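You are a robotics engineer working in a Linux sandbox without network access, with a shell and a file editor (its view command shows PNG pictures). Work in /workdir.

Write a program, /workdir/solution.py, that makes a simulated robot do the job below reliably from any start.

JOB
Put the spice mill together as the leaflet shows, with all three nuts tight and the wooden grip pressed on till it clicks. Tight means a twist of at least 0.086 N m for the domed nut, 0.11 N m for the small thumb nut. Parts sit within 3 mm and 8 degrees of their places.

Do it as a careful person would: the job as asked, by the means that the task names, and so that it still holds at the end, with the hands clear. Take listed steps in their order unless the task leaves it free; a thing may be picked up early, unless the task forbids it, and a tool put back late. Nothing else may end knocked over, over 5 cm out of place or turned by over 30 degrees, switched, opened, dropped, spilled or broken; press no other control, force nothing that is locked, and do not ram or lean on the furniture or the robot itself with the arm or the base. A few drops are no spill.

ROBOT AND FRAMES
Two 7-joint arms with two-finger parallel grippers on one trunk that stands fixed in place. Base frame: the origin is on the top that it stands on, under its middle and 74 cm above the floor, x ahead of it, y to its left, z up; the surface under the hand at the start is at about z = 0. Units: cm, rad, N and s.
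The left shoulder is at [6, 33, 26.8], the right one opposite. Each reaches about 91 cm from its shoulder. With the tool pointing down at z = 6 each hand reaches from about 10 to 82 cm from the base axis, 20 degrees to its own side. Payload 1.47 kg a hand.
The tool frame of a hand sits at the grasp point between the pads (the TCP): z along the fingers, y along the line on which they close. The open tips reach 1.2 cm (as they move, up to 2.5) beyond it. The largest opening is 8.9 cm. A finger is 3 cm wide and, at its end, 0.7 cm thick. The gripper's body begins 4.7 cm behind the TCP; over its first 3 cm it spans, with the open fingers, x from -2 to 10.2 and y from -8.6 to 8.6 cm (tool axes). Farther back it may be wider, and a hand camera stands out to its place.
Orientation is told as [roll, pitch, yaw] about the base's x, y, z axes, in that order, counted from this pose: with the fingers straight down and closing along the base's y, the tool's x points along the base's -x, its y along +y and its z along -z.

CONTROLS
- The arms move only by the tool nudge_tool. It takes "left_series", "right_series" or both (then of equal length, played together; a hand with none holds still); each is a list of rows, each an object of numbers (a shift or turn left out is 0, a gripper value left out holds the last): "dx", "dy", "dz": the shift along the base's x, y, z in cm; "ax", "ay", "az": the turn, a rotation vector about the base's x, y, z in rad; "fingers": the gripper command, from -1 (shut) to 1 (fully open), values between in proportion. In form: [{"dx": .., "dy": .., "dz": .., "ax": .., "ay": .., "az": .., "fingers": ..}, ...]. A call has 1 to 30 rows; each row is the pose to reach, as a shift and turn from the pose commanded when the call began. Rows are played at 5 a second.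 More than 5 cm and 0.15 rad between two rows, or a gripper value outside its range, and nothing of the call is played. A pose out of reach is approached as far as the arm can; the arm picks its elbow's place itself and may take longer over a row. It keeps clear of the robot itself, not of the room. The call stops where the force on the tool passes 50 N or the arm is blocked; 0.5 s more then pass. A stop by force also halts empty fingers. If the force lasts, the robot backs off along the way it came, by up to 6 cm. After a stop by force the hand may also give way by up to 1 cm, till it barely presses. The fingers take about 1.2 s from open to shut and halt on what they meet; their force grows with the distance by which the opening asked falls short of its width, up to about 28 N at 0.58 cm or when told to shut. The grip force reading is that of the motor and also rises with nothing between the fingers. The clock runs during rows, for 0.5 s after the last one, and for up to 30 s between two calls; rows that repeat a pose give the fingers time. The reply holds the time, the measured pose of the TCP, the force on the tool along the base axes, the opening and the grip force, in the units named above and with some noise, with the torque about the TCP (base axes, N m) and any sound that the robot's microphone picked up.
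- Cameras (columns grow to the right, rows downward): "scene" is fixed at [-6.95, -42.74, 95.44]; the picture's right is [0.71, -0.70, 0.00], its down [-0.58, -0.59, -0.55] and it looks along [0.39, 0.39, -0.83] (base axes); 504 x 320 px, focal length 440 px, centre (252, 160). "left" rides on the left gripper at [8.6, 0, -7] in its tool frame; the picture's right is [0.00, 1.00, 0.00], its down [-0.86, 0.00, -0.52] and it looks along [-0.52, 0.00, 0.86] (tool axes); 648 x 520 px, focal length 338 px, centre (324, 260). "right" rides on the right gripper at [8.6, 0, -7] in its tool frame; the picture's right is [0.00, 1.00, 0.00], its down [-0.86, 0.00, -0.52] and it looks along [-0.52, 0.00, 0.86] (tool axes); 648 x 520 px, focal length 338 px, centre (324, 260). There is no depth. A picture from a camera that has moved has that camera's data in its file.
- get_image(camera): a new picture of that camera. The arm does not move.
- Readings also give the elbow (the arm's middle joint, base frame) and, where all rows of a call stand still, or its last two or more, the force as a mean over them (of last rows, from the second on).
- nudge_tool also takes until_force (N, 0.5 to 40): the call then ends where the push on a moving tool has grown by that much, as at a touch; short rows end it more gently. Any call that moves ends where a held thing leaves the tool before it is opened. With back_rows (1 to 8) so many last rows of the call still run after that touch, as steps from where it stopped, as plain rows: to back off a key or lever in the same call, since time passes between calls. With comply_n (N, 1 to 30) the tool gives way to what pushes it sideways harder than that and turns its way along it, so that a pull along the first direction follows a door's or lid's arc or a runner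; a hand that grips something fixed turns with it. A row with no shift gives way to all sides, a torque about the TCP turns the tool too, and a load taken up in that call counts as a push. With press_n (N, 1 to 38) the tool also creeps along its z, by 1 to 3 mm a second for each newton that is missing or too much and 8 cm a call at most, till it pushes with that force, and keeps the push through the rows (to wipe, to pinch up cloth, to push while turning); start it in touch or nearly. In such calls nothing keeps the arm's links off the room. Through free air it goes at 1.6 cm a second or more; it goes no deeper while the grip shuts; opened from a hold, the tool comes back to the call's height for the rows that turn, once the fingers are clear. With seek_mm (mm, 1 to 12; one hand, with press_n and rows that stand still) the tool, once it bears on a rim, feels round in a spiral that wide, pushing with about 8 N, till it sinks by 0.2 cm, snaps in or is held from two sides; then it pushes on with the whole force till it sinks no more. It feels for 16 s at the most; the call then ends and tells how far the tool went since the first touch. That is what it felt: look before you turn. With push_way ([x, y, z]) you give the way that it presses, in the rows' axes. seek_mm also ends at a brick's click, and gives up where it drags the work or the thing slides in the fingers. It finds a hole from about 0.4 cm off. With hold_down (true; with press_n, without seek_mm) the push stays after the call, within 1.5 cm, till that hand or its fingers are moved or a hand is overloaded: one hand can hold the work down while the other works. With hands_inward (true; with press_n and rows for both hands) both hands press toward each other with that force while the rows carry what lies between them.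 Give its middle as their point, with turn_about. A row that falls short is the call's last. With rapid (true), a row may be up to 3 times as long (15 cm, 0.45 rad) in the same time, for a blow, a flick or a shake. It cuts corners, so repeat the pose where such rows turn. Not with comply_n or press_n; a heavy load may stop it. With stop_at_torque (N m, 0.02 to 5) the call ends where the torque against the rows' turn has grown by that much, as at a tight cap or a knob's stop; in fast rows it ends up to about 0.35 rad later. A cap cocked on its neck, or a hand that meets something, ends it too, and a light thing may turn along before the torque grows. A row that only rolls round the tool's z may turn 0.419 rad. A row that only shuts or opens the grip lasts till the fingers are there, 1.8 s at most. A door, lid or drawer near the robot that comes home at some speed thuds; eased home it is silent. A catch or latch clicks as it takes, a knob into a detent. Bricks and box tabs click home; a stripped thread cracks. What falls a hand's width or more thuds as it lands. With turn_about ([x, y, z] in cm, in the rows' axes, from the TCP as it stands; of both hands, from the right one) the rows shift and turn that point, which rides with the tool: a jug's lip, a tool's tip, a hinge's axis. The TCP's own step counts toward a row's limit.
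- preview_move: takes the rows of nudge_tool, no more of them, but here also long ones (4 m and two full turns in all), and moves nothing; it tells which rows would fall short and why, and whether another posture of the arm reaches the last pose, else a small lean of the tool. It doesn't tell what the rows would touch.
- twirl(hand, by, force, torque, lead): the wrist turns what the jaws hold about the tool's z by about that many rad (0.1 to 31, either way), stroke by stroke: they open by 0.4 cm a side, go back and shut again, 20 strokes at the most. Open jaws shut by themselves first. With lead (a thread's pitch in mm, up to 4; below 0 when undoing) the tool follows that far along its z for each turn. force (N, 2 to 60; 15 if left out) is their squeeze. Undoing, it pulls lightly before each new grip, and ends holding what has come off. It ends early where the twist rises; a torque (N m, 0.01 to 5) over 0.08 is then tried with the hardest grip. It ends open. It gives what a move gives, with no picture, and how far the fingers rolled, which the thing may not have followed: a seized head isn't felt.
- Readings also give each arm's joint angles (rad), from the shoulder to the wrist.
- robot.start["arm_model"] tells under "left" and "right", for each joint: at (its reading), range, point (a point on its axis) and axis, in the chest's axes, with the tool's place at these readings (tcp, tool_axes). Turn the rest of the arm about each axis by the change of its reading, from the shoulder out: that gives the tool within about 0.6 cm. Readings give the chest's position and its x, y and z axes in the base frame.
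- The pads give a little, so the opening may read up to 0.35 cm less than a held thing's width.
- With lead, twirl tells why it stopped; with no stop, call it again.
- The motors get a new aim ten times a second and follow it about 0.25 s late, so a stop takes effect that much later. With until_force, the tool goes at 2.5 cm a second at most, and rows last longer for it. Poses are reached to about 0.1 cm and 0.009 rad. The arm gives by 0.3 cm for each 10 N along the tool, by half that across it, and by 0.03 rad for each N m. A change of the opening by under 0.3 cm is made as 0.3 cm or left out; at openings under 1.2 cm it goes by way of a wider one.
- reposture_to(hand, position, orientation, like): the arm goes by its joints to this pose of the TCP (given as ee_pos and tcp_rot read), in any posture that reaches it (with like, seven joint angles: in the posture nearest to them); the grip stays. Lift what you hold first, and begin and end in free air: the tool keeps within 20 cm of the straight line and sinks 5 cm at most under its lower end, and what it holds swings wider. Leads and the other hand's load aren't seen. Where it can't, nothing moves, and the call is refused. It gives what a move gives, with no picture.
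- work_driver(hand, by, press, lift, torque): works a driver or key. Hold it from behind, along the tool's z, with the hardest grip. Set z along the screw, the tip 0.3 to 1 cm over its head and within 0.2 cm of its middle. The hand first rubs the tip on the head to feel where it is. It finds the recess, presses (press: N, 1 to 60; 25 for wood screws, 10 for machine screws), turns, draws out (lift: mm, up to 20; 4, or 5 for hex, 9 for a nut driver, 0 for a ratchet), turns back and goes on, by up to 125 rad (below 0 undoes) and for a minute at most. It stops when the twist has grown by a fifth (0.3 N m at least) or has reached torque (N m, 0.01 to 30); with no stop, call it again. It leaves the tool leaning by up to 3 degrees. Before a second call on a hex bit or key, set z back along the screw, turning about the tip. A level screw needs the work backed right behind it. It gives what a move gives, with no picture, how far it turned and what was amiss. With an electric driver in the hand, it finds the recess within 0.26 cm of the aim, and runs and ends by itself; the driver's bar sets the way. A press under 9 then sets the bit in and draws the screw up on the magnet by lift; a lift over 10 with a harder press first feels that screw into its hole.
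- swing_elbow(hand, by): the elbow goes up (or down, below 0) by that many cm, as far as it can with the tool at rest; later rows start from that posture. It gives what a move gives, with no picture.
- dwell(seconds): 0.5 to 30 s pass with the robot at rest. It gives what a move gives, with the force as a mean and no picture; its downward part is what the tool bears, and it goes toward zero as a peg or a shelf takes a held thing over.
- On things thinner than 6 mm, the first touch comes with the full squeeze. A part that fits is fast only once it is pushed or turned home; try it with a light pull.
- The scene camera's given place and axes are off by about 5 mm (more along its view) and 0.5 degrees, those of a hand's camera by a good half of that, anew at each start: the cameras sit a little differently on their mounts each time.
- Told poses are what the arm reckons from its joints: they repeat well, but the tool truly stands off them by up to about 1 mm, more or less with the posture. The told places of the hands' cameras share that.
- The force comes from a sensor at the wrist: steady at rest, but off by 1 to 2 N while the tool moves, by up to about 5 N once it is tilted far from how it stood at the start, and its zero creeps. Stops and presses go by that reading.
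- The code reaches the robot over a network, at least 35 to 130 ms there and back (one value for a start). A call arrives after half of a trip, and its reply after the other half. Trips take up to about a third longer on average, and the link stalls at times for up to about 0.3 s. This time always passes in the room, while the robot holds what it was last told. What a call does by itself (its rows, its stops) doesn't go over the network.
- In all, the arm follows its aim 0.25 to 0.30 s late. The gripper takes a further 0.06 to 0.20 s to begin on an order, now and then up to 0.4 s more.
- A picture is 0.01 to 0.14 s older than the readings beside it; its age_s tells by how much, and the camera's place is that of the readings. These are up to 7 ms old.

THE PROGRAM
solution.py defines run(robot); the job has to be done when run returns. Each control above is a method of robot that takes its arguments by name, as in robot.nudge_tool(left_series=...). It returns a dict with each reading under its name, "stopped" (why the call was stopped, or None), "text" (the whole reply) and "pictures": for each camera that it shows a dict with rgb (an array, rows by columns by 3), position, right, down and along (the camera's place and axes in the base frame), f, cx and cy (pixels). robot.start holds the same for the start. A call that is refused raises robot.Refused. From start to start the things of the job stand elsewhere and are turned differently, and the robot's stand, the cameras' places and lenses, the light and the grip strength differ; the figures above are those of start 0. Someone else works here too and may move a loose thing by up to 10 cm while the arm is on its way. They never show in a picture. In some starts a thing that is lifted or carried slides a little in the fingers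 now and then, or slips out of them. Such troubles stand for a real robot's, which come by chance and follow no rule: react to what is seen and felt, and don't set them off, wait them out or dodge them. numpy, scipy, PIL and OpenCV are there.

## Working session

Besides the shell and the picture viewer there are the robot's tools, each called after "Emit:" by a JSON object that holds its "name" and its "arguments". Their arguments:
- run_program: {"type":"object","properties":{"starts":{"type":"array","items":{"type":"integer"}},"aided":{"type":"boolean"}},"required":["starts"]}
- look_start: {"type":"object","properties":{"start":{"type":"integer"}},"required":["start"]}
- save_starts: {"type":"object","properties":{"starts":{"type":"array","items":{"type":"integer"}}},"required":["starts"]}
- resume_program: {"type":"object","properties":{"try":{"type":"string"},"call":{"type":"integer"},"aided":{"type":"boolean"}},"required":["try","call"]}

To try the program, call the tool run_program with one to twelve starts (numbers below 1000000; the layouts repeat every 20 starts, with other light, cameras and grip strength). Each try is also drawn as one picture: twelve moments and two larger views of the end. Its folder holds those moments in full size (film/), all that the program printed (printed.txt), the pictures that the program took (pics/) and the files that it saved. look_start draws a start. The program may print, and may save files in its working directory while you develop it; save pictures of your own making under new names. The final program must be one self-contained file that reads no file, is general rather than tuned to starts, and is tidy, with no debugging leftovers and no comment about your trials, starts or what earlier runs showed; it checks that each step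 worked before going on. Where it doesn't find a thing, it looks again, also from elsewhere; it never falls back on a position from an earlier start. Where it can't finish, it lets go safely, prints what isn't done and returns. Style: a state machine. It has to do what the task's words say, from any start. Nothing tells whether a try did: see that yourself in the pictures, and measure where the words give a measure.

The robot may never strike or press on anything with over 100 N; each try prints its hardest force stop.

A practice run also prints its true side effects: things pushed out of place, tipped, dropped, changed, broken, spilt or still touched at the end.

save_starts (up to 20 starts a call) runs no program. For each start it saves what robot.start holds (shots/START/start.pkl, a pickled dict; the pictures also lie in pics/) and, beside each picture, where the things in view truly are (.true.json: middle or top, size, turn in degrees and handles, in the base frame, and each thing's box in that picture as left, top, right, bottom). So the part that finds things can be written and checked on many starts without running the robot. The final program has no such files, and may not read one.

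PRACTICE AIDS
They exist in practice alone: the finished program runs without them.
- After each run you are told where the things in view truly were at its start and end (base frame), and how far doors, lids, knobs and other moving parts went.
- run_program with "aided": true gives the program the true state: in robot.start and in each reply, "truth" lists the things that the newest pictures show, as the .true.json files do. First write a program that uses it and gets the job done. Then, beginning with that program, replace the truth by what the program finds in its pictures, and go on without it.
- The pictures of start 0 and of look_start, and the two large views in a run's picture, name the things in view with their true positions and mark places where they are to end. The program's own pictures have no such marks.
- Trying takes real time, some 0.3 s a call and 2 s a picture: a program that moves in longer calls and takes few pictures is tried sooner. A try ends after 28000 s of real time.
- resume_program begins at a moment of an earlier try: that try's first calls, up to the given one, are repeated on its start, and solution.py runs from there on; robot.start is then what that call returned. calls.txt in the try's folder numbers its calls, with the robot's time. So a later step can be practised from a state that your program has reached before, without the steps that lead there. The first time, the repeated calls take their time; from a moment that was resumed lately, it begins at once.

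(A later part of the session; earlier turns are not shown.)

```bash
cd /workdir && cat src/50_search.py src/20_parts.py
```

```text
# ---------------------------------------------------------------- searching for things

class Relief:
    """How strongly the pictures agree on a level edge, for each place in a region and each direction."""
    WAYS, RISE = 8, 0.6

    def __init__(self, views, lo, hi, cell):
        self.views, self.lo, self.cell = views, np.array(lo, float), cell
        self.size = np.ceil((np.array(hi) - lo) / cell).astype(int)
        self.layers, self.sight = {}, {}

    def covers(self, point):
        return ((point[:2] > self.lo - 4) & (point[:2] < self.lo + self.size * self.cell + 4)).all()

    def weights(self, z):
        """For each picture, how well it sees each place at about this height."""
        z = 3 * (z // 3) + 1.5
        if z not in self.sight:
            coarse = self.size // 5 + 1
            axes = [self.lo[k] + (np.arange(coarse[k]) + 0.5) * self.size[k] * self.cell / coarse[k] for k in (0, 1)]
            P = np.stack(np.meshgrid(*axes, [z], indexing="ij"), -1).reshape(-1, 3)
            maps = [view.sees(P) * np.maximum(unit(view.eye - P)[:, 2], 0) ** 2 for view in self.views]
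            self.sight[z] = [m.reshape(coarse).astype(np.float32) for m in maps]
        return [cv2.resize(m, self.size[::-1]) for m in self.sight[z]]

    def layer(self, level):
        if level not in self.layers:
            z = level * self.RISE
            total, weights = np.zeros((self.WAYS, *self.size), np.float32), self.weights(z)
            for view, weight in zip(self.views, weights):
                uv, along, strength = view.edgels
                a, b = (ray * (z - view.eye[2]) / np.minimum(ray[:, 2:], -1e-3)
                        for ray in (view.rays(uv), view.rays(uv + along)))
                cells = np.round(((a + view.eye)[:, :2] - self.lo) / self.cell).astype(int)
                k = np.flatnonzero(((cells >= 0) & (cells < self.size)).all(1))
                k = k[np.argsort(strength[k])]
                marks = np.zeros(total.shape, np.float32)
                way = self.way(b[k] - a[k])
                for step, share in ((-1, 0.6), (1, 0.6), (0, 1)):
                    marks[(way + step) % self.WAYS, cells[k, 0], cells[k, 1]] = share * strength[k]
                for plane, marked in zip(total, marks):
                    plane += weight * np.maximum(marked, 0.75 * cv2.dilate(marked, np.ones((3, 3))))
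            total /= sum(weights) + 0.4
            self.layers[level] = (255 * np.maximum(total - 0.5 * total.mean(0), 0)).astype(np.uint8)
        return self.layers[level]

    def way(self, along):
        return np.round(np.arctan2(along[:, 1], along[:, 0]) * self.WAYS / np.pi).astype(int) % self.WAYS

    def score(self, thing):
        """How well the thing's edges are met when it is shifted to each place."""
        P, along, _, length, contour = thing.shape.edges(thing.own(thing.middle + 300 * UP))
        P, along = thing.at(P), along @ thing.R.T
        share = np.cumsum(length * np.hypot(along[:, 0], along[:, 1]) * np.where(contour, 1, 0.5) * (P[:, 2] < self.ceiling))
        k = np.searchsorted(share, (np.arange(64) + 0.5) / 64 * share[-1])
        total = np.zeros(self.size, np.uint16)
        for (i, j), z, way in zip(np.round(P[k, :2] / self.cell).astype(int), P[k, 2], self.way(along[k])):
            source = self.layer(int(round(z / self.RISE)))[way, max(i, 0):self.size[0] + min(i, 0), max(j, 0):self.size[1] + min(j, 0)]
            total[max(-i, 0):max(-i, 0) + source.shape[0], max(-j, 0):max(-j, 0) + source.shape[1]] += source
        return (total >> 6).astype(np.uint8)

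    def peaks(self, poses, count, each, taken=()):
        """A thing's few best poses at each of the best places that are not taken."""
        self.ceiling = min(pose.t[2] for pose in poses) + 9
        maps = np.zeros((len(poses), *self.size), np.uint8)
        for k, pose in enumerate(poses):
            maps[k] = self.score(pose)
        best, reach, places = maps.max(0), int(0.8 / self.cell), []
        for thing in taken:
            cells = np.round((thing.skin[:, :2] - self.lo) / self.cell).astype(np.int32)
            cv2.fillConvexPoly(best, cv2.convexHull(cells[:, ::-1].copy()), 0)
        for _ in range(count):
            i, j = np.unravel_index(best.argmax(), best.shape)
            i0, j0 = max(i - reach, 0), max(j - reach, 0)
            window = maps[:, i0:i + reach + 1, j0:j + reach + 1]
            places.append([])
            for k in np.argsort(window.max((1, 2)))[::-1][:each]:
                spot = self.lo + self.cell * np.add(np.unravel_index(window[k].argmax(), window.shape[1:]), (i0, j0))
                places[-1].append(poses[k].moved([*spot, 0]))
            best[max(i - 2 * reach, 0):i + 2 * reach + 1, max(j - 2 * reach, 0):j + 2 * reach + 1] = 0
        return places


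def resting(shape, R, floor):
    """The shape turned by R, with its middle over the origin and its lowest point on the floor."""
    return Thing(shape, R, [*-(R @ shape.middle)[:2], floor - (shape.skin @ R[2]).min()])


def leanings(*rings):
    return [turn(angle * np.array([np.cos(a), np.sin(a), 0])) for angle, count in rings for a in circle(count)]


@lru_cache(None)
def poses_of(name, floors=(0, BOARD_TOP)):
    """The ways in which a thing may stand or lie."""
    if name in ("box", "board"):
        return [resting(SHAPES[name], about_z(a), 0) for a in circle(96)[:48]]
    if name == "leaflet":
        return [resting(SHAPES[name], about_z(a), 0) for a in np.linspace(-0.3, 0.3, 16)]
    tipped = leanings((0, 1), (0.35, 6))
    if name == "drawer":
        turns = [about_z(a) for a in circle(48)]
    elif name == "hopper":
        turns = [lean @ about_z(a) for a in circle(36)[:18] for lean in leanings((0, 1), (0.2, 4))]
    elif name == "crank":
        turns = [about_z(a) @ turn(v) for a in circle(40)
                 for v in ([0, 0, 0], [0.55, 0, 0], [-0.55, 0, 0], [0, 0.17, 0], [0, -0.17, 0], [np.pi, 0, 0])]
    elif name == "spindle":
        turns = leanings((np.pi / 2, 48))
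    elif name == "ring":
        turns = [lean @ about_z(a) for a in circle(8)[:4] for lean in tipped + leanings((np.pi, 1))]
    elif name in ("cover", "washer"):
        turns = tipped + leanings((2.8, 6) if name == "cover" else (0.7, 8))
    else:
        turns = tipped + leanings((0.65, 10), (1.15, 12), (np.pi / 2, 16), (2.4, 10), (np.pi, 1))
    return [resting(SHAPES[name], R, floor) for R in turns for floor in floors]


def support(thing, views):
    """The share of the thing's edges that the pictures show, and their worth summed over a picture."""
    found = whole = count = 0
    for view in views:
        P, uv, normal, length, contour = outline(thing, view)
        if len(P) < 8:
            continue
        along = normal[:, ::-1] * [1, -1]
        line = sample(view.tone, uv[:, None] + normal[:, None] * np.array([-1.2, -0.6, 0, 0.6, 1.2])[:, None])
        across = (((line[:, 2:] - line[:, :3]) / 1.2) ** 2).sum(2).max(1)
        ends = sample(view.tone, uv[:, None] + along[:, None] * np.array([-0.8, 0.8])[:, None])
        askew = (((ends[:, 1] - ends[:, 0]) / 1.6) ** 2).sum(1)
        weight = length * np.where(contour, 1, 0.5)
        found, whole, count = found + weight @ (across / (across + 6 * askew + 0.5)), whole + weight.sum(), count + 1
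    return (found / whole, (found - 0.3 * whole) / (count + 0.5)) if count else (0, 0)


def best_views(thing, views):
    """Up to five pictures that show the thing largest and most freely."""
    P = thing.dots(20)
    worth = [view.sees(P, thing.shape).mean() / distance(view.eye, thing.middle) for view in views]
    return [views[k] for k in np.argsort(worth)[::-1][:5] if worth[k] > 0]


def best_of(things, views):
    return max(things, key=lambda thing: support(thing, views)[1])


def tint(colours, wood):
    """Lightness, redness and yellowness against the table's wood."""
    return (colours - wood) @ np.array([[1 / 3, 1, 0], [1 / 3, -1, 1], [1 / 3, 0, -1]])


def shade(thing, views, woods):
    """The thing's usual tint, and its greyest: the sides of a steel part mirror the table."""
    P = thing.dots(150)
    seen = [tint(view.colours(P[~thing.hides(P, view.eye)], thing.shape), woods[view.side]) for view in views]
    seen = [np.percentile(tints, [50, 10], 0) for tints in seen if len(tints) > 5]
    usual, least = np.median(seen, 0) if seen else np.full((2, 3), 9.0)
    return usual, np.r_[usual[0], least[1:]]


def wood_colour(views):
    P = np.stack(np.meshgrid(np.linspace(5, 50, 30), np.linspace(-55, 55, 60), [0]), -1).reshape(-1, 3)
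    colours = np.vstack([view.colours(P) for view in views])
    warmth = colours[:, 0] - colours[:, 2]
    low, high = np.percentile(warmth, [50, 85])
    return np.median(colours[(warmth > low) & (warmth < high)], 0)


def keyed(kind, thing, views):
    """The part turned about its axis to where the pictures show its tabs or its square."""
    key, period = KEYS[kind]
    angles = np.arange(-0.5, 0.5, 0.05 / period) * period
    seen = best_of([Thing(key, thing.R @ about_z(a), thing.t) for a in angles], views)
    return Thing(thing.shape, seen.R, thing.t)


# ---------------------------------------------------------------- the things of the job
# Each has its origin under its middle; the box's x points to its back.

BOARD_TOP, BOX_TOP, STUD_Y, PIN_X = 0.8, 7.2, 6.8, 8.55
SPINDLE_FOOT, CRANK_FOOT, SPINDLE_TOP = 4.9, 16, 18.2

SHAPES = {
    "box": Shape(
        [Block(both(6), both(8.2), (1.2, BOX_TOP)), Block((-6.4, 6.6), both(8.8), (0, 1.2)), tube(2.55, 3.2, BOX_TOP, 7.9)]
        + [Turned([(0, BOX_TOP), (0.9, BOX_TOP), (0.9, 8), (0.3, 8), (0.3, 9.5), (0, 9.5)], at=(0, y, 0)) for y in both(STUD_Y)],
        [Block(both(3.3), both(0.45), (BOX_TOP, 7.9)), Block((-6, 4), both(3), (1.2, 4.6)), tube(0, 0.65, 4.9, BOX_TOP)], gap=0.4),
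    "drawer": Shape(
        [Block((-3.7, 5.5), both(2.8), (0, 3.2)),
         Turned([(0, 3.7), (0.35, 3.7), (0.35, 4.4), (0.8, 4.8), (0.8, 5.5), (0, 5.5)], at=(0, 0, 1.6), R=about_y(-np.pi / 2))],
        [Block((-3.25, 5.05), both(2.35), (0.53, 3.2))], gap=0.35, rounding=0.2),
    "spindle": Shape([tube(0, 0.6, 0, 11.25), Block(both(0.4), both(0.4), (11.25, 12.15)), tube(0, 0.3, 12.15, 13.3)]),
    "cone": Shape([Turned([(0.62, 0), (1.55, 0), (1.55, 0.8), (1.1, 2), (0.62, 2)])]),
    "ring": Shape([tube(1.8, 2.4, 0, 2)] + [Block((s * 2.3, s * 3.1), both(0.28), (0, 0.65)) for s in both(1)], rounding=0.08),
    "hopper": Shape(
        [Turned([(2.52, 0), (2.9, 0), (2.9, 1.1), (3.9, 5), (3.55, 5), (2.52, 1.1)]), tube(0.69, 1.08, 3.2, 4)]
        + [Block(both(1.11), (s * 2.7, s * 7.9), (0, 0.4)) for s in both(1)]
        + [Block(both(0.25), (s * 0.9, s * 3.3), (3.5, 4)) for s in both(1)],
        [tube(0, 0.38, 0, 0.4, at=(0, y, 0)) for y in both(STUD_Y)], gap=0.35, rounding=0.12),
    "thumb nut": Shape([Turned([(0.3, 0), (0.65, 0), (0.65, 1.04), (1.08, 1.04), (1.08, 2), (0.3, 2)])], rounding=0.04),
    "cover": Shape([Turned([(0.69, 0), (3.45, 0), (3.45, 0.5), (3.9, 0.5), (3.9, 0.8), (1.18, 1.4), (1.18, 2.6), (0.69, 2.6)])], gap=0.35),
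    "collar": Shape([tube(0.7, 1.3, 0, 1)], rounding=0.1),
    "crank": Shape(
        [Block(both(1.1), both(1.1), (0, 1)), Block((1.1, 9.5), both(0.8), (0, 0.52)), tube(0, 0.25, 0.52, 2.4, at=(PIN_X, 0, 0))],
        [Block(both(0.45), both(0.45), (0, 1))], rounding=0.1),
    "washer": Shape([tube(0.39, 1.12, 0, 0.3)], rounding=0.06),
    "domed nut": Shape([Turned([(0.3, 0), (1.28, 0), (1.28, 1.05), (1.15, 1.05), (1.05, 1.5), (0.75, 1.95), (0.3, 2.2),
                                (0, 2.2), (0, 1.2), (0.3, 1.2)])], rounding=0.08),
    "grip": Shape([Turned([(0.27, 0), (0.8, 0), (1.28, 1.18), (1.28, 2.6), (0.98, 3.2), (0.39, 3.5), (0, 3.5), (0, 2), (0.27, 2)])]),
    "board": Shape([Block(both(14), both(11), (0, BOARD_TOP))], gap=0.6, rounding=0.05),
    "holder": Shape([tube(0.7, 1.54, 0, 3)]),
    "rails": Shape([Block(both(1.9), (s * 3.17, s * 3.83), (0, 0.85)) for s in both(1)]),
    "peg": Shape([tube(0, 0.8, -1, 0), tube(0, 0.28, 0, 0.7)]),
    "leaflet": Shape([Block((0, 0.3), both(21), (0, 32), R=about_y(0.6))], gap=1.0),
}

# What stands on each of the two boards, and the parts that are kept on it.
FITTINGS = [{"holder": (9, -7.2, BOARD_TOP)}, {"rails": (10, 2.5, BOARD_TOP), "peg": (-10, 7.5, 1.8)}]
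KEPT_ON = {"spindle": "holder", "washer": "peg"}

# The small features that show how a nearly round part is turned, with the angle after which they repeat.
KEYS = {
    "spindle": (Shape([Block(both(0.4), both(0.4), (11.25, 12.15))], gap=0.12), np.pi / 2),
    "ring": (Shape([Block((s * 2.4, s * 3.1), both(0.28), (0, 0.65)) for s in both(1)], gap=0.12), np.pi),
}
KNOB = Shape(SHAPES["drawer"].solids[1:], gap=0.15)
ROUND = ("cone", "thumb nut", "cover", "collar", "washer", "domed nut", "grip")
SMALL = ("cone", "thumb nut", "collar", "washer", "domed nut", "grip")
SAME_WAY_UP = ("collar", "washer")
STEEL = ("spindle", "cone", "ring", "cover", "washer")

# From the largest part to the least: the length of edge that it shows, then its lightness, redness and yellowness.
LOOKS = {
    "hopper": (38, (-1.7, -0.7), (0.35, 1.05), (-0.3, -0.1)),
    "drawer": (21, (-0.95, 0.1), (-0.15, 0.2), (-0.05, 0.35)),
    "cover": (13, (-0.5, 0.4), (-0.3, -0.1), (-0.38, -0.17)),
    "crank": (15, (-1.3, -0.3), (-0.4, 0), (-0.36, -0.15)),
    "spindle": (4.5, (-0.8, 0.4), (-0.4, -0.15), (-0.35, -0.1)),
    "washer": (3.5, (-0.5, 0.8), (-0.4, -0.1), (-0.4, -0.1)),
    "ring": (9, (-0.85, 0), (-0.4, -0.12), (-0.33, -0.1)),
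    "cone": (5, (-0.95, 0.2), (-0.4, -0.12), (-0.36, -0.15)),
    "collar": (6, (-1.85, -0.5), (-0.3, 0.05), (-0.33, 0.03)),
    "domed nut": (5.5, (-1.1, -0.1), (-0.15, 0.2), (0.1, 0.8)),
    "thumb nut": (3.5, (-1.3, 0.5), (-0.25, 0.3), (-0.25, 0.8)),
    "grip": (2.5, (-0.45, 0.3), (-0.15, 0.1), (-0.05, 0.2)),
}
NAMES = {kind: ["left thumb nut", "right thumb nut"] if kind == "thumb nut" else [kind] for kind in LOOKS}
KIND = {name: kind for kind, names in NAMES.items() for name in names}
```

```bash
cd /workdir && cat src/60_bench.py
```

```text
# ---------------------------------------------------------------- what stands where

TABLE = np.array([(-4, -66), (68, 66)])
ROBOT_FEET = [(6, 33), (0, 0), (6, -33)]


class Ground:
    """The height of whatever stands within some radius of each place."""
    CORNER, SIZE = np.array([-15, -85]), np.array([100, 170])

    def __init__(self, things):
        self.points, self.maps = np.vstack([np.zeros((1, 3)), *(thing.skin for thing in things)]), {}

    def cells(self, P, cell):
        return tuple((np.clip(P[:, :2] - self.CORNER, 0, self.SIZE) / cell + 0.5).astype(int).T)

    def height(self, P, radius):
        cell = max(0.1, radius / 5)
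        if radius not in self.maps:
            grid = np.zeros((self.SIZE / cell).astype(int) + 2, np.float32)
            np.maximum.at(grid, self.cells(self.points, cell), self.points[:, 2].astype(np.float32))
            span = 2 * round(radius / cell) + 1
            self.maps[radius] = cv2.dilate(grid, cv2.getStructuringElement(cv2.MORPH_ELLIPSE, (span, span)))
        return self.maps[radius][self.cells(P, cell)]

    def gap(self, P, radius):
        return (P[:, 2] - self.height(P, radius)).min()

    def stand(self, thing, flip=0.0):
        """The thing stood on its foot, or with a flip on its head, at the place where it is."""
        R = about_z(heading(thing.R @ about_y(flip))) @ about_y(flip)
        level = resting(thing.shape, R, 0).moved([*thing.middle[:2], 0])
        return level.moved(np.median(self.height(level.dots(100), 0.2)) * UP)


@lru_cache(2)
def ground_of(*things):
    return Ground(things)


class Bench:
    def __init__(self):
        self.things, self.boards, self.fitted, self.woods, self.mistaken = {}, [], [], {}, []
        self.leniency = 1.0

    @property
    def box(self):
        return self.things["box"]

    @property
    def middle(self):
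        return np.mean([board.t for board in self.boards], 0)

    def ground(self, without=None):
        return ground_of(*self.boards, *(thing for name, thing in self.things.items() if name != without))

    def move_box(self, box):
        for name in self.fitted:
            self.things[name] = self.things[name].within(self.box.R, self.box.t).placed(box.R, box.t)
        self.things["box"] = box

    def find_fixtures(self, views):
        """Finds the box, the boards, the leaflet and the napkin, and with them how the cameras are mounted."""
        self.woods = {side: wood_colour([view for view in views if view.side == side]) for side in ("left", "right")}
        relief = Relief(views, *TABLE, 0.4)
        (box,), = relief.peaks(poses_of("box"), 1, 1)
        boards = [board for board, in relief.peaks(poses_of("board"), 40, 1, [box]) if shade(board, views, self.woods)[0][2] < -0.2]
        boards = boards[:1] + [board for board in boards if distance(board.t, boards[0].t) > 22][:1]
        if len(boards) < 2:
            return False
        box, *self.boards = adjust([box, *boards], [LEVEL] * 3, views, (8, 6, 4, 3, 2, 1.5), UNKNOWN_MOUNT)
        leaflets = [refine(leaflet, views, tie=LEVEL) for leaflet, in relief.peaks(poses_of("leaflet"), 8, 1, [box, *self.boards])]
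        self.things["box"] = self.front_forward(box, views)
        self.things["leaflet"] = max(leaflets, key=lambda sheet: support(sheet, views)[0] - 2 * shade(sheet, views, self.woods)[0][2])
        self.find_fittings(views)
        self.find_napkin(views)
        return support(box, views)[0] > 0.4

    def front_forward(self, box, views):
        """The box with the side that bears the yellow label as its front."""
        def label(box):
            P = box.at([(-6.05, y, z) for y in np.linspace(-2, 2, 9) for z in (5.7, 6.0, 6.3)])
            facing = [view for view in views if unit(view.eye - P[0]) @ box.R[:, 0] < -0.17]
            seen = [tint(view.colours(P, box.shape), self.woods[view.side]) for view in facing]
            seen = [np.percentile(tints[:, 0] + tints[:, 2], 70) for tints in seen if len(tints) > 15]
            return np.median(seen) if seen else -0.6

        return max(box, box.moved(R=about_z(np.pi)), key=label)

    def find_fittings(self, views):
        def choices(board, fittings):
            for R in (board.R, board.R @ about_z(np.pi)):
                things = {name: Thing(SHAPES[name], R, board.t + R @ place) for name, place in fittings.items()}
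                yield sum(support(thing, views)[1] for thing in things.values()), things

        ways = [[max(choices(*pair), key=lambda choice: choice[0]) for pair in zip(boards, FITTINGS)]
                for boards in (self.boards, self.boards[::-1])]
        for _, things in max(ways, key=lambda way: way[0][0] + way[1][0]):
            self.things.update(things)

    def find_napkin(self, views):
        x, y = np.meshgrid(*(np.arange(*ends) for ends in TABLE.T), indexing="ij")
        P, votes = np.c_[x.ravel(), y.ravel(), np.ones(x.size)], np.zeros(x.size)
        for view in views:
            tints = tint(view.colours(P), self.woods[view.side])
            votes[view.sees(P)] += np.where(tints[:, 2] > 0.4, 1, -0.5)
        _, labels, stats, _ = cv2.connectedComponentsWithStats((votes > 0).reshape(x.shape).astype(np.uint8))
        for k in np.flatnonzero(stats[1:, cv2.CC_STAT_AREA] > 30) + 1:
            middle, size, angle = cv2.minAreaRect(P[labels.ravel() == k, :2].astype(np.float32))
            block = Block(both(size[0] / 2 + 1), both(size[1] / 2 + 1), (0, 7.5))
            self.things[f"napkin {k}"] = Thing(Shape([block], gap=5), about_z(np.radians(angle)), [*middle, 0])

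    def off_colour(self, kind, thing, views):
        lo, hi = np.array(LOOKS[kind][1:]).T
        usual, greyest = shade(thing, views, self.woods)
        excess = np.maximum(lo - usual, (greyest if kind in STEEL else usual) - hi)
        return ((np.maximum(excess, 0) / (0.4, 0.15, 0.15)) ** 2).sum() / self.leniency

    def merit(self, kind, thing, views, ground):
        """About 1 for a part that is really there: by its edges, its colour and how it rests."""
        P = thing.dots(300)
        gaps = P[:, 2] - ground.height(P, 0.2)
        unsteady = max(gaps.min() - 0.3, 0) + (0 if kind in KEPT_ON else 2 * np.mean(gaps < -0.35))
        return support(thing, views)[1] / LOOKS[kind][0] - min(self.off_colour(kind, thing, views), 2) - unsteady

    def candidates(self, kind, relief, count, each):
        """Where a part of this kind may be, with its merit, the best first."""
        ground, found, keeper = self.ground(), [], self.things.get(KEPT_ON.get(kind))
        if keeper:
            thing = refine(Thing(SHAPES[kind], keeper.R, keeper.t), relief.views, (3, 2, 1.5), STANDING)
            merit = self.merit(kind, thing, relief.views, ground)
            if merit > 0.45:
                return [(merit, thing)]
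        taken = [thing for name, thing in self.things.items() if name not in ("rails", "peg")]
        taken += [thing for thing in self.mistaken if thing.shape is SHAPES[kind]]
        places = relief.peaks(poses_of(kind), count, each, taken)
        if self.fitted and relief.covers(self.box.t):
            top = Relief(relief.views, self.box.t[:2] - 10, self.box.t[:2] + 10, 0.2)
            places += top.peaks(poses_of(kind, (BOX_TOP, BOX_TOP + 0.7)), 3, each)
        for poses in places:
            views, on_robot = best_views(poses[0], relief.views), any(distance(poses[0].middle[:2], foot) < 8.5 for foot in ROBOT_FEET)
            if views and not on_robot and self.off_colour(kind, poses[0], views) < 2:
                things = [refine(pose, views, (4, 3, 2)) for pose in poses] + [refine(ground.stand(poses[0]), views, tie=LEVEL)]
                found += [(self.merit(kind, thing, views, ground), thing) for thing in things]
        return sorted(found, key=lambda pair: -pair[0])

    def find_parts(self, relief):
        """Enters the parts that are not yet known and that the pictures show, those that are plainly seen first."""
        for least, (kind, names) in product((0.65, 0.25), NAMES.items()):
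            missing = [name for name in names if name not in self.things]
            found = self.candidates(kind, relief, int(4 + 60 / LOOKS[kind][0]), 4) if missing else []
            for name in missing:
                if found and found[0][0] > least:
                    self.things[name] = found[0][1]
                    found = [pair for pair in found if distance(pair[1].middle, self.things[name].middle) > 1.8]

    def find_parts_anew(self, relief):
        loose = {name: self.things.pop(name) for name in KIND if name in self.things and name not in self.fitted}
        self.find_parts(relief)
        self.things.update({name: thing for name, thing in loose.items() if name not in self.things})

    def measure_all(self, views):
        """Measures the box, the boards and the cameras' mounts once more, now along with the parts that are well seen."""
        parts = [self.things[name] for name in KIND if name in self.things and support(self.things[name], views)[0] > 0.5]
        fixtures = [self.box, *self.boards]
        fitted = adjust(fixtures + parts, [LEVEL] * 3 + [FREE] * len(parts), views, (4, 3, 2, 2, 1.5, 1.5) * 3, UNKNOWN_MOUNT)
        self.things["box"], *self.boards = fitted[:3]
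        self.find_fittings(views)

    def locate(self, name, views):
        """Measures a part in close pictures of the place where it is thought to be, or forgets it."""
        kind, guess = KIND[name], self.things.pop(name)
        ground, reach = self.ground(), guess.shape.radius + 4

        def merit(thing):
            return self.merit(kind, thing, views, ground)

        def levelled(thing):
            stood = ground.stand(thing, np.pi * (thing.R[2, 2] < 0))
            return best_of([refine(stood, views, (span, 3, 2, 1.5), LEVEL) for span in (3, 5, 8)], views)

        found = self.candidates(kind, Relief(views, guess.middle[:2] - reach, guess.middle[:2] + reach, 0.15), 3, 5)
        thing = max([refine(guess, views), levelled(guess), *(thing for _, thing in found)], key=merit)
        for angle in (0.3, 0.12):
            turns = [*leanings((0, 1), (angle, 4)), turn(np.pi * thing.R[:, 0])]
            thing = max((refine(thing.moved(R=R), views) for R in turns), key=merit)
        if kind in SAME_WAY_UP and thing.R[2, 2] < 0:
            thing = thing.moved(R=turn(np.pi * thing.R[:, 0]))
        level = levelled(thing)
        if merit(level) > merit(thing) - 0.08 * abs(merit(thing)) - 0.1 * (angle_between(level.R, thing.R) < 0.07):
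            thing = level
        if merit(thing) < 0.3 or support(thing, views)[0] < 0.38:
            self.mistaken.append(guess)
            return False
        if kind in SMALL and tilt(thing.R) < 0.1 and distance(ground.stand(thing).t, thing.t) < 0.45:  # it has no rest at so slight a tilt
            thing = ground.stand(thing)
        if kind == "drawer":
            thing = max(thing, thing.moved(1.8 * thing.R[:, 0], turn(np.pi * thing.R[:, 2])), key=lambda way: self.knob(way, views))
        if kind in ROUND:
            thing = Thing(thing.shape, about_z(np.arctan2(thing.R[1, 2], thing.R[0, 2])) @ about_y(tilt(thing.R)), thing.t)
        self.things[name] = keyed(kind, thing, views) if kind in KEYS else thing
        return True

    def knob(self, drawer, views):
        """How well the pictures show a knob where the drawer has it in this pose."""
        self.things["drawer"] = drawer
        return support(Thing(KNOB, drawer.R, drawer.t), views)[1]

    def confirm(self, name, view, earlier):
        """Whether a part is still where it was measured; the new picture then goes into the measure."""
        thing = self.things[name]
        tie = STANDING if tilt(thing.R) > 0.01 else SHIFT_ONLY
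        seen = best_of([refine(thing, [view], (span, 4, 3, 2, 1.5), tie) for span in (4, 8, 12)], [view])
        if distance(seen.t, thing.t) > 0.5 or support(seen, [view])[0] < 0.4:
            return False
        self.things[name] = refine(seen, [view, *earlier], (4, 3, 2, 1.5), tie)
        return True

    def measure_mill(self, views, things=(), ties=()):
        """Measures the box with the spindle and the crank, which have some play on it, along with other things."""
        self.move_box(refine(self.box, views, (5, 3, 2), LEVEL))
        parts, plays = {}, []
        if "spindle" in self.fitted:
            parts["spindle"] = self.leaning_spindle(views)
            plays.append(HELD_SPINDLE if "hopper" in self.fitted else LOOSE_SPINDLE)
        if "crank" in self.fitted:
            parts["crank"] = self.swung(self.things["crank"], views)
            plays.append(SWINGING)
        tie = jointed(self.box, list(parts.values()), plays)
        box, *rest = adjust([self.box, *parts.values(), *things], [tie, *ties], views, (3, 2, 2, 1.5, 1.5, 1.5), KNOWN_MOUNT)
        self.move_box(box)
        self.things.update(zip(parts, rest))
        return rest[len(parts):]

    def in_play(self, part, views, play):
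        return refine(part, views, (3, 2, 1.5), jointed(self.box, [part], [play])[6:, 6:])

    def leaning_spindle(self, views):
        """The spindle stands on the box's axis, unless the pictures clearly show it leaning in its bore."""
        upright = Thing(SHAPES["spindle"], about_z(heading(self.things["spindle"].R)), self.box.t + SPINDLE_FOOT * UP)
        if "hopper" in self.fitted:
            return upright
        straight, *leaning = (self.in_play(Thing(upright.shape, R @ upright.R, upright.t), views, LOOSE_SPINDLE)
                              for R in leanings((0, 1), (0.035, 6)))
        best = best_of(leaning, views)
        return best if support(best, views)[0] > support(straight, views)[0] + 0.15 else upright

    def swung(self, crank, views):
        """The crank as it has swung round the spindle and drooped."""
        def best_among(swings):
            ways = [Thing(crank.shape, about_z(heading(crank.R) + swing) @ about_y(droop), self.box.t + CRANK_FOOT * UP)
                    for swing, droop in product(swings, (0, 0.04, 0.08, 0.12))]
            ways.sort(key=lambda way: -support(way, views)[1])
            return best_of([self.in_play(way, views, SWINGING) for way in ways[:8]], views)

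        near = best_among(np.arange(-4, 5) * 0.04)
        far = near if support(near, views)[0] > 0.5 else best_among(circle(120))
        return far if support(far, views)[0] > 0.55 else near

    def follow_box(self, views):
        """Measures the box anew and tells how far it has moved."""
        old = self.things.pop("box")
        box = best_of([refine(old.moved(R=about_z(a)), views, (8, 5, 3, 2, 1.5), LEVEL) for a in (0, *both(0.12))], views)
        if support(box, views)[0] < 0.45:
            places = Relief(views, old.t[:2] - 25, old.t[:2] + 25, 0.4).peaks(poses_of("box"), 3, 2)
            box = best_of([box, *(refine(pose, views, (8, 5, 3, 2, 1.5), LEVEL) for poses in places for pose in poses)], views)
            if box.R[:, 0] @ old.R[:, 0] < 0:
                box = box.moved(R=about_z(np.pi))
        self.things["box"] = old
        self.move_box(box)
        return distance(box.t, old.t) + 9 * angle_between(box.R, old.R)
```

```bash
cd /workdir && cat src/70_hands.py
```

```text
# ---------------------------------------------------------------- moving the arms

SHUT = 0.0
PITCH = 0.1
MOST_CALLS = 2500


class Trouble(Exception):
    """A step did not go as meant."""


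class Shortfall(Trouble):
    """The robot would not make a move, or not all of it."""


@dataclass
class Load:
    name: str
    width: float
    thing: Thing  # in the tool's frame
    anchor: Thing  # the same, as it was grasped or has clearly slid since


class Rig:
    def __init__(self, robot, bench):
        self.robot, self.bench, self.reply, self.calls, self.heard = robot, bench, robot.start, 0, ""
        self.hands = [Hand(self, side) for side in ("left", "right")]
        self.hands[0].other, self.hands[1].other = self.hands[::-1]

    def call(self, control, **arguments):
        self.calls += 1
        try:
            self.reply = getattr(self.robot, control)(**arguments)
        except self.robot.Refused as refusal:
            raise Shortfall(f"refused: {refusal}") from None
        self.heard += str(self.reply.get("heard") or "")
        for hand in self.hands:
            hand.read()
        return self.reply["stopped"]

    def handiest(self, p, yaws, sweep=0.0):
        """The hand, the tool's axes and the posture that best reach a point from above at one of these yaws."""
        options = [(hand, R, hand.reach(p, R, self.bench.ground(), hand.other.blocks(hand.other.home_q), sweep))
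                   for hand in self.hands for R in map(tool_axes, yaws)]
        options = [option for option in options if option[2] is not None]
        if not options:
            raise Trouble("no hand reaches there")
        return min(options, key=lambda option: option[0].strain(p, option[2]))


class Hand:
    def __init__(self, rig, side):
        self.rig, self.bench, self.side, self.chain = rig, rig.bench, side, Chain(rig.robot.start, side)
        self.sign = 1 if side == "left" else -1
        self.mount, self.load, self.other, self.barred, self.zero = np.zeros(6), None, None, [], np.zeros((2, 3))
        self.shoulder = Block(both(9.5), both(9.5), (17, 36), at=self.chain.points[0] * [1, 1, 0])
        self.home = np.array([20, 55 * self.sign, 32]), tool_axes(-2.15 * self.sign)
        self.home_q, self.offsets = next(self.chain.postures(*self.home)), []
        self.read()
        self.camera_place(rig.robot.start["pictures"][side])

    def read(self):
        def reading(key):
            return np.array(self.rig.reply[f"{self.side}_{key}"], float)

        self.p, self.R, self.q = reading("ee_pos"), from_angles(reading("tcp_rot")), reading("joint angles")
        self.width, (self.force, self.torque) = float(reading("grip_width")), [reading("ft_force"), reading("ft_torque")] - self.zero
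        if self.load:
            self.bench.things[self.load.name] = self.load.thing.placed(self.R, self.p)

    def tare(self):
        self.zero = self.zero + [self.force, self.torque]
        self.read()

    def pose_for(self, thing):
        """The tool's pose that brings the held part to this pose."""
        R = thing.R @ self.load.thing.R.T
        return thing.t - R @ self.load.thing.t, R

    def blocks(self, q=None):
        p, R = (self.p, self.R) if q is None else self.chain.forward(q)[:2]
        return [Blocks(finger_blocks(self.width) + palm_blocks(self.width), R, p),
                Blocks(self.chain.link_blocks(self.q if q is None else q) + [self.shoulder])]

    def camera_place(self, picture):
        """The camera's told place, less its steady offset from the place that the hand's readings give."""
        self.offsets.append(picture["position"] - (self.p + self.R @ CAMERA_AT))
        return picture["position"] - np.median(self.offsets, 0)

    def picture(self):
        picture = self.rig.robot.get_image(camera=self.side)["pictures"][self.side]
        own = [Blocks(finger_blocks(self.width) + palm_blocks(self.width)[-4:], self.R, self.p, 0.06),
               Blocks(self.chain.link_blocks(self.q)[:2])]
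        return View({**picture, "position": self.camera_place(picture)}, self.side, self.mount, own + self.other.blocks(), self.bench.things)

    def sight_in(self, views):
        """Corrects the camera's mount by where its pictures, the last from this pose, show the fingertips."""
        told = views[-1].project(self.p + self.R @ [1.29, 0, tip_reach(self.width)])
        miss = (told - fingertips(views, told)) * 12 / views[-1].f
        if np.linalg.norm(miss) < 1:
            self.mount = self.mount + np.linalg.solve(UNKNOWN_MOUNT, 300 ** 2 * miss @ AT_TIPS)
        for view in views:
            view.set_mount(self.mount)

    def fits(self, q, ground, obstacles, margin=1.5):
        """Whether the arm keeps clear of the things, of itself and of the obstacles in this posture."""
        p, R, joints, _ = self.chain.forward(q)
        palm = np.r_[palm_dots(4.0)[::3], finger_dots(2.0)[::15]] @ R.T + p
        limb = np.r_[np.linspace(joints[3], joints[4], 7), np.linspace(joints[4], p - 19 * R[:, 2], 4)]
        return (distance(p[:2], self.other.chain.points[0][:2]) > 27 and ground.gap(limb, 6) > 5.5
                and Blocks(self.chain.link_blocks(q)[:2] + [TRUNK]).distance(palm).min() > 2
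                and Blocks([TRUNK]).distance(limb).min() > 8.5
                and all(blocks.distance(palm).min() > margin and blocks.distance(limb).min() > margin + 4.5 for blocks in obstacles))

    def strain(self, p, q):
        """How awkward a posture is, with the hand at p."""
        return self.chain.strain(q) + 0.05 * max(-self.sign * p[1] - 5, 0)

    def reach(self, p, R, ground, obstacles, sweep=0.0, margin=1.5):
        """A posture for the pose from which the wrist can still turn clockwise by `sweep`, or None."""
        for q in self.chain.postures(p, R):
            wrist = q[6] - sweep * self.chain.forward(q)[3][6, 2]
            if abs(wrist) < 2.98 and all(distance(q, bad) > 0.4 for bad in self.barred) and self.fits(q, ground, obstacles, margin):
                return q
        return None

    def route(self, p, R, q, least=0, obstacles=()):
        """How high to rise before and after the swing to a pose so that it is free, with the posture after it."""
        ground, obstacles = self.bench.ground(self.load and self.load.name), [*self.other.blocks(), *obstacles]
        width, berth = round(self.width, 1), 2.5 if distance(p, self.p) < 25 else 5
        dots = np.vstack([finger_dots(width)[::5], palm_dots(width)[::2], *([self.load.thing.dots(100)] if self.load else [])])

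        def free(q):
            tcp, tool, _, _ = self.chain.forward(q)
            radius = berth if min(distance(tcp[:2], p[:2]), distance(tcp[:2], self.p[:2])) > 8 else 2.5
            return ground.gap(dots @ tool.T + tcp, radius) > 2.5 and self.fits(q, ground, obstacles, 0.5)

        for height in (height for height in (0, 16, 22, 28, 34, 40, 46) if height >= least):
            start, end = (np.array([*point[:2], max(point[2], height)]) for point in (self.p, p))
            first, last = self.chain.inverse(start, self.R, self.q, 0), self.chain.inverse(end, R, q)
            if first is not None and last is not None:
                level = np.linspace(first, last, 8 + int(distance(start, end) / 4 + 4 * np.abs(last - first).max()))
                upright = np.r_[np.linspace(self.q, first, 5)[1:-1], np.linspace(last, q, 5)[1:-1]]
                if all(map(free, level)) and all(self.fits(posture, ground, obstacles, 0.5) for posture in upright):
                    return start, end, last
        return None

    def travel(self, p, R, q):
        """Goes to a pose; where the robot refuses, on a higher way with shorter legs. A posture that fails is barred."""
        for least, bow in ((0, 12), (28, 4)):
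            try:
                return self.swing(p, R, q, least, bow)
            except Shortfall as shortfall:
                reason = shortfall
                self.make_room()
        self.barred.append(q)
        raise reason

    def make_room(self):
        """Steps away from the part of the robot that has held the arm up."""
        if "robot's body" in self.rig.reply["text"]:
            self.feel(self.p + 3 * unit((self.p - self.chain.points[0]) * [1, 1, 0]), 5, 0.4)
        elif "other arm" in self.rig.reply["text"] and not self.load:
            self.feel(self.p + 5 * unit([0, self.sign, 0] - self.R[:, 2] * [1, 1, 0]), 5, 0.4)

    def swing(self, p, R, q, least, most_bow):
        """Swings to a pose by the joints, in legs that are short enough for the arm to take them as planned."""
        start, end, q = self.route(p, R, q, least) or (*(np.array([*point[:2], max(point[2], 34)]) for point in (self.p, p)), q)
        if start[2] > self.p[2] + 0.1:
            self.move(start)
        bow = distance(self.chain.forward((self.q + q) / 2)[0], (self.p + end) / 2)
        for posture in np.linspace(self.q, q, 2 + int(np.sqrt(bow / most_bow)))[1:-1]:
            self.repose(*self.chain.forward(posture)[:2], posture)
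        self.repose(end, R, q)
        if end[2] > p[2] + 0.1:
            self.move(p, R)

    def repose(self, p, R, q):
        stopped = self.rig.call("reposture_to", hand=self.side, position=[float(x) for x in p],
                                orientation=[float(x) for x in to_angles(R)], like=[float(x) for x in q])
        self.mind_load()
        if stopped or distance(self.p, p) > 1:
            raise Trouble(f"the {self.side} arm did not get there: {stopped}")

    @property
    def parked(self):
        return distance(self.p, self.home[0]) < 1 and angle_between(self.R, self.home[1]) < 0.1

    def park(self):
        if not self.parked:
            self.travel(*self.home, self.home_q)

    def mind_load(self):
        if self.load and self.width < self.load.width * 0.6 - 0.2:
            name, self.load = self.load.name, None
            raise Trouble(f"the {name} slipped out")

    def play(self, poses, **options):
        """Plays poses, each with an opening or without, and tells whether the call was stopped."""
        rows = []
        for p, R, *opening in poses:
            row = dict(zip(("dx", "dy", "dz", "ax", "ay", "az"), [*(p - self.p), *turn_vector(R @ self.R.T)]))
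            row.update({"fingers": np.clip(2 * width / WIDEST - 1, -1, 1) for width in opening})
            rows.append({key: float(value) for key, value in row.items()})
        stopped = self.rig.call("nudge_tool", **{f"{self.side}_series": rows}, **options)
        self.mind_load()
        if "out of reach" in self.rig.reply["text"]:
            raise Shortfall(f"the {self.side} arm fell short")
        return bool(stopped)

    def press(self, poses, force, way=-UP):
        self.play(poses, press_n=float(np.clip(force - self.zero[0] @ way, 1.5, 8)), push_way=[float(x) for x in way])

    def give(self, way=UP, most=4):
        """The shift that eases a push from the side of a way."""
        return 0.03 * np.clip(self.force - way * (self.force @ way), -most, most)

    def stroke(self, first, sweep, opening, pitch):
        """Opens the fingers, turns them back to the first yaw, shuts them and turns on; tells whether the twist has risen."""
        yaw, p = first - sweep / 2 + wrap(heading(self.R @ DOWN) - first + sweep / 2), self.p + self.give()
        back = np.linspace(yaw, first, int(abs(first - yaw) / 0.38) + 2)
        self.play([(p, tool_axes(a), opening) for a in (yaw, *back)] + [(p, tool_axes(first), SHUT)])
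        if self.width < opening - 1.3:
            raise Trouble("the fingers closed on nothing")
        on = [(self.p - pitch * a / (2 * np.pi) * UP, about_z(-a) @ self.R) for a in np.linspace(0, sweep, 7)[1:]]
        return self.play(on, stop_at_torque=0.1) or self.torque[2] > 0.1

    def grip(self, width):
        self.play([(self.p, self.R, width)] * 2)

    def let_go(self, width):
        self.load = None
        self.grip(width)

    def line(self, p, R, step):
        swivel = turn_vector(R @ self.R.T)
        count = int(max(distance(p, self.p) / step, np.linalg.norm(swivel) / 0.12)) + 1
        return [(self.p + (p - self.p) * s, turn(swivel * s) @ self.R) for s in np.arange(1, count + 1) / count]

    def move(self, p, R=None, step=2.5):
        """A straight move through free air; slow and short ones, made close to things, end at a firm touch."""
        R = self.R if R is None else R
        guard = {"until_force": 20} if step <= 1 or distance(p, self.p) < 1.5 else {}
        for _ in range(2):
            poses = self.line(p, R, step) + [(p, R)] * 2
            for k in range(0, len(poses), 30):
                if self.play(poses[k:k + 30], **guard):
                    raise Trouble(f"the {self.side} hand was stopped: {self.rig.reply['stopped']}")
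            if distance(self.p, p) < 0.3:
                return
        if distance(self.p, p) > 0.6:
            raise Shortfall(f"the {self.side} arm fell short")

    def feel(self, p, force=3.0, step=0.15):
        """A straight move that ends at a touch; tells how much of the way is left."""
        way = unit(p - self.p)
        for _ in range(int(distance(p, self.p) / step / 28) + 1):
            if self.play(self.line(p, self.R, step)[:30], until_force=force):
                break
        return (p - self.p) @ way

    def vantage(self, marks, shape, eyes, spans, slants, postures=()):
        """The pose and posture for the best look at some points, from another side than the other eyes, or None.

        The other arm may come to stand in the given postures; the look is meant for the first of them."""
        target, ground, body = marks.mean(0), self.bench.ground(), self.other.blocks(*postures[:1])
        obstacles = [blocks for q in (None, *postures) for blocks in self.other.blocks(q)]
        options = []
        for span, slant, bearing, upright in product(spans, slants, circle(18), (False, True)):
            p, R = camera_pose(target, span, bearing, slant, upright)
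            sides = [(unit(eye - target), unit(p + R @ CAMERA_AT - target)) for eye in eyes]
            alike = [2 - abs(np.sin(bearing - np.arctan2(a[1], a[0]))) - np.linalg.norm(np.cross(a, b)) for a, b in sides]
            cost = 1.2 * max(alike, default=0) + 0.04 * span + 0.4 * abs(slant - slants[0]) + 0.5 * (1 + R[2, 2])
            options.append((cost + 0.04 * angle_between(R, self.R), p, R))
        good = []
        for cost, p, R in sorted(options, key=lambda option: option[0]):
            bound = min((option[0] for option in good), default=np.inf)
            if cost > bound:
                break
            if ground.gap(np.r_[finger_dots(0.5)[::5], palm_dots(0.5)[::2]] @ R.T + p, 2.5) < 2.5:
                continue
            eye = p + R @ CAMERA_AT
            cost += 4 * np.mean(~in_sight(marks + 0.7 * unit(eye - marks), eye, body, self.bench.things, shape))
            q = self.reach(p, R, ground, obstacles, margin=3.5) if cost < bound else None
            if q is not None and cost + self.chain.strain(q) < bound and self.route(p, R, q, 0, obstacles[2:]):
                good.append((cost + self.chain.strain(q), p, R, q))
        return good[-1][1:] if good else None

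    def picture_from(self, p, R, q):
        self.travel(p, R, q)
        if abs(self.width - 0.5) > 0.3:
            self.grip(0.5)
        return self.picture()
```

```bash
cd /workdir && bash dev/seg.sh 038_start155 331 362 260; cat dev/seg.sh; ls runs/038_start155/film runs/038_start155/pics | head -150 | tr '\n' ' '
```

```text
331 r reposture_to  p 19.91,-55.01,31.96 r -0.00,0.00,2.15 w 0.00 F -0.1,-0.4,-0.3 Tz -0.020
  => NEXT_PART cpu 0.6 hopper at [38.39 11.78 10.55] tilt 0 yaw 10
[331 664s] NEXT_PART hopper
  => FIND cpu 0.0
[331 664s] FIND right thumb nut
332 l 3  p 38.29,11.97,22.01 r -0.00,0.00,2.56 w 8.88 F 0.6,0.1,0.3 Tz 0.000
333 l reposture_to  p 20.02,54.97,31.95 r 0.00,0.00,-2.15 w 8.88 F 0.8,-0.1,0.0 Tz -0.010
334 r reposture_to  p 32.65,-30.28,21.53 r -0.06,-0.24,3.02 w 0.00 F -0.2,-1.4,0.2 Tz -0.040
335 r reposture_to  p 14.50,-10.80,11.63 r 0.00,-0.48,-2.44 w 0.00 F 0.2,-0.9,-0.5 Tz -0.030
336 r 2  p 14.47,-10.82,11.61 r 0.00,-0.48,-2.44 w 0.40 F 0.2,-1.0,-0.5 Tz -0.040
338 r reposture_to  p 19.10,-17.24,14.73 r -0.00,-0.48,2.79 w 0.40 F -0.7,-1.5,0.3 Tz -0.070
  => CHOOSE cpu 2.2 right thumb nut at [ 10.57 -14.25   1.  ] tilt 0 yaw 0
[339 676s] CHOOSE right thumb nut
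  => GRASP cpu 3.0 right seat False cost 0.9 x 0.0 lean -0.39 aside 0 depth 0.6 open 3.9 drop 0.00
[339 676s] GRASP right thumb nut
340 r reposture_to  p 11.01,-13.78,7.76 r 0.00,-0.39,-2.36 w 0.40 F -0.3,-1.2,-0.3 Tz -0.030
341 r 2  p 11.10,-13.75,7.83 r 0.00,-0.40,-2.36 w 3.88 F 0.1,-0.9,-0.4 Tz -0.020
343 r 3 uf=20 p 11.11,-13.76,7.83 r -0.01,-0.39,-2.35 w 3.88 F 0.0,-1.0,-0.4 Tz -0.020
344 r 19 uf=4 p 11.03,-13.78,3.28 r -0.01,-0.39,-2.35 w 3.88 F 0.2,-1.1,-0.4 Tz -0.040
345 r 2  p 11.03,-13.78,3.28 r -0.01,-0.39,-2.35 w 2.12 F 0.0,-1.0,-0.3 Tz -0.040
346 r 11 uf=12 p 11.02,-13.76,6.79 r -0.01,-0.39,-2.35 w 2.12 F -0.1,-1.4,-0.9 Tz -0.040
  => SET_DOWN cpu 0.1 right thumb nut at [ 10.53 -14.24   4.51] tilt 0 yaw 0
[346 693s] SET_DOWN right thumb nut
347 r 13  p 10.98,-13.79,33.95 r 0.00,-0.39,-2.35 w 0.00 F -0.6,-1.5,-0.8 Tz -0.020 STOP row 12 (right hand): the held thing left the tool HEARD thud
  => TROUBLE the right thumb nut slipped out cpu 0.0 right thumb nut at [ 10.5  -14.27  31.67] tilt 0 yaw 0
[347 696s] RECOVER right thumb nut
  => FIND cpu 0.0 right thumb nut at [ 10.5  -14.27  31.67] tilt 0 yaw 0
[347 696s] FIND right thumb nut
348 r 5  p 10.97,-13.86,39.96 r 0.00,-0.39,-2.35 w 0.00 F -0.2,-1.1,-0.7 Tz -0.030
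349 r reposture_to  p 12.72,-12.34,43.11 r 0.00,-0.28,-2.45 w 0.00 F -0.1,-0.9,-0.2 Tz -0.010
350 r 2  p 12.71,-12.35,43.11 r 0.00,-0.28,-2.45 w 0.40 F -0.1,-0.9,-0.3 Tz -0.020
352 r reposture_to  p 11.91,-16.83,43.08 r 0.00,-0.28,2.10 w 0.40 F -0.9,-0.9,0.3 Tz -0.040
  => SEARCH cpu 0.8 right thumb nut: unknown
[353 702s] SEARCH right thumb nut
354 r reposture_to  p 11.70,-16.29,26.01 r 0.00,0.12,2.09 w 0.40 F 0.0,-0.3,-0.4 Tz -0.020
356 r reposture_to  p 15.07,-10.41,25.35 r -0.00,-0.03,-2.44 w 0.40 F -0.4,-0.5,-0.4 Tz -0.020
358 r reposture_to  p 16.49,-14.31,25.35 r -0.01,-0.03,3.14 w 0.40 F -0.3,-0.3,-0.5 Tz -0.020
360 r reposture_to  p 10.89,-11.94,25.96 r 0.00,0.12,-1.75 w 0.40 F -0.4,-0.3,0.0 Tz -0.020
  => FIND cpu 4.5 right thumb nut: unknown
[361 712s] FIND right thumb nut
  => SEARCH cpu 0.0 right thumb nut: unknown
[361 712s] SEARCH right thumb nut
362 r reposture_to  p 29.23,-29.00,29.24 r -0.01,0.06,-2.94 w 0.40 F -0.4,-0.3,-0.4 Tz -0.020
# seg.sh folder from to [width]
awk -v a=$2 -v b=$3 '{n=-1} /^    [0-9]/{n=$1} /^\[/{n=substr($1,2)} n>=0{cur=n+0} cur>=a&&cur<=b{print}' /workdir/runs/$1/log.txt | sed 's/stopped in row/row/; s/ (\(left\|right\) hand): the force on the tool change/ F/; s/until_force/uf/; s/stop_at_torque/sat/; s/^    //' | grep -v ' pic ' | cut -c1-${4:-150}
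runs/038_start155/film: 00_0s.png 01_40s.png 02_108s.png 03_155s.png 04_226s.png 05_313s.png 06_438s.png 07_632s.png 08_881s.png 09_1058s.png 10_1236s.png 11_1416s.png  runs/038_start155/pics: 000_left.json 000_left.png 000_right.json 000_right.png 000_scene.json 000_scene.png 005_left.json 005_left.png 008_left.json 008_left.png 010_left.json 010_left.png 012_left.json 012_left.png 015_left.json 015_left.png 017_left.json 017_left.png 024_right.json 024_right.png 026_right.json 026_right.png 028_right.json 028_right.png 031_right.json 031_right.png 033_right.json 033_right.png 036_right.json 036_right.png 040_left.json 040_left.png 042_left.json 042_left.png 046_left.json 046_left.png 061_left.json 061_left.png 064_left.json 064_left.png 066_left.json 066_left.png 068_left.json 068_left.png 071_left.json 071_left.png 073_left.json 073_left.png 076_left.json 076_left.png 079_left.json 079_left.png 082_left.json 082_left.png 095_left.json 095_left.png 097_left.json 097_left.png 102_left.json 102_left.png 117_left.json 117_left.png 119_left.json 119_left.png 123_left.json 123_left.png 135_left.json 135_left.png 136_right.json 136_right.png 140_left.json 140_left.png 141_right.json 141_right.png 152_left.json 152_left.png 153_right.json 153_right.png 165_left.json 165_left.png 166_right.json 166_right.png 171_left.json 171_left.png 173_left.json 173_left.png 177_left.json 177_left.png 190_left.json 190_left.png 191_right.json 191_right.png 199_left.json 199_left.png 200_right.json 200_right.png 202_left.json 202_left.png 203_right.json 203_right.png 211_left.json 211_left.png 212_right.json 212_right.png 219_left.json 219_left.png 224_left.json 224_left.png 229_left.json 229_left.png 240_left.json 240_left.png 242_left.json 242_left.png 247_left.json 247_left.png 258_left.json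 258_left.png 259_right.json 259_right.png 262_left.json 262_left.png 263_right.json 263_right.png 273_left.json 273_left.png 274_right.json 274_right.png 281_left.json 281_left.png 283_left.json 283_left.png 287_left.json 287_left.png 298_left.json 
```

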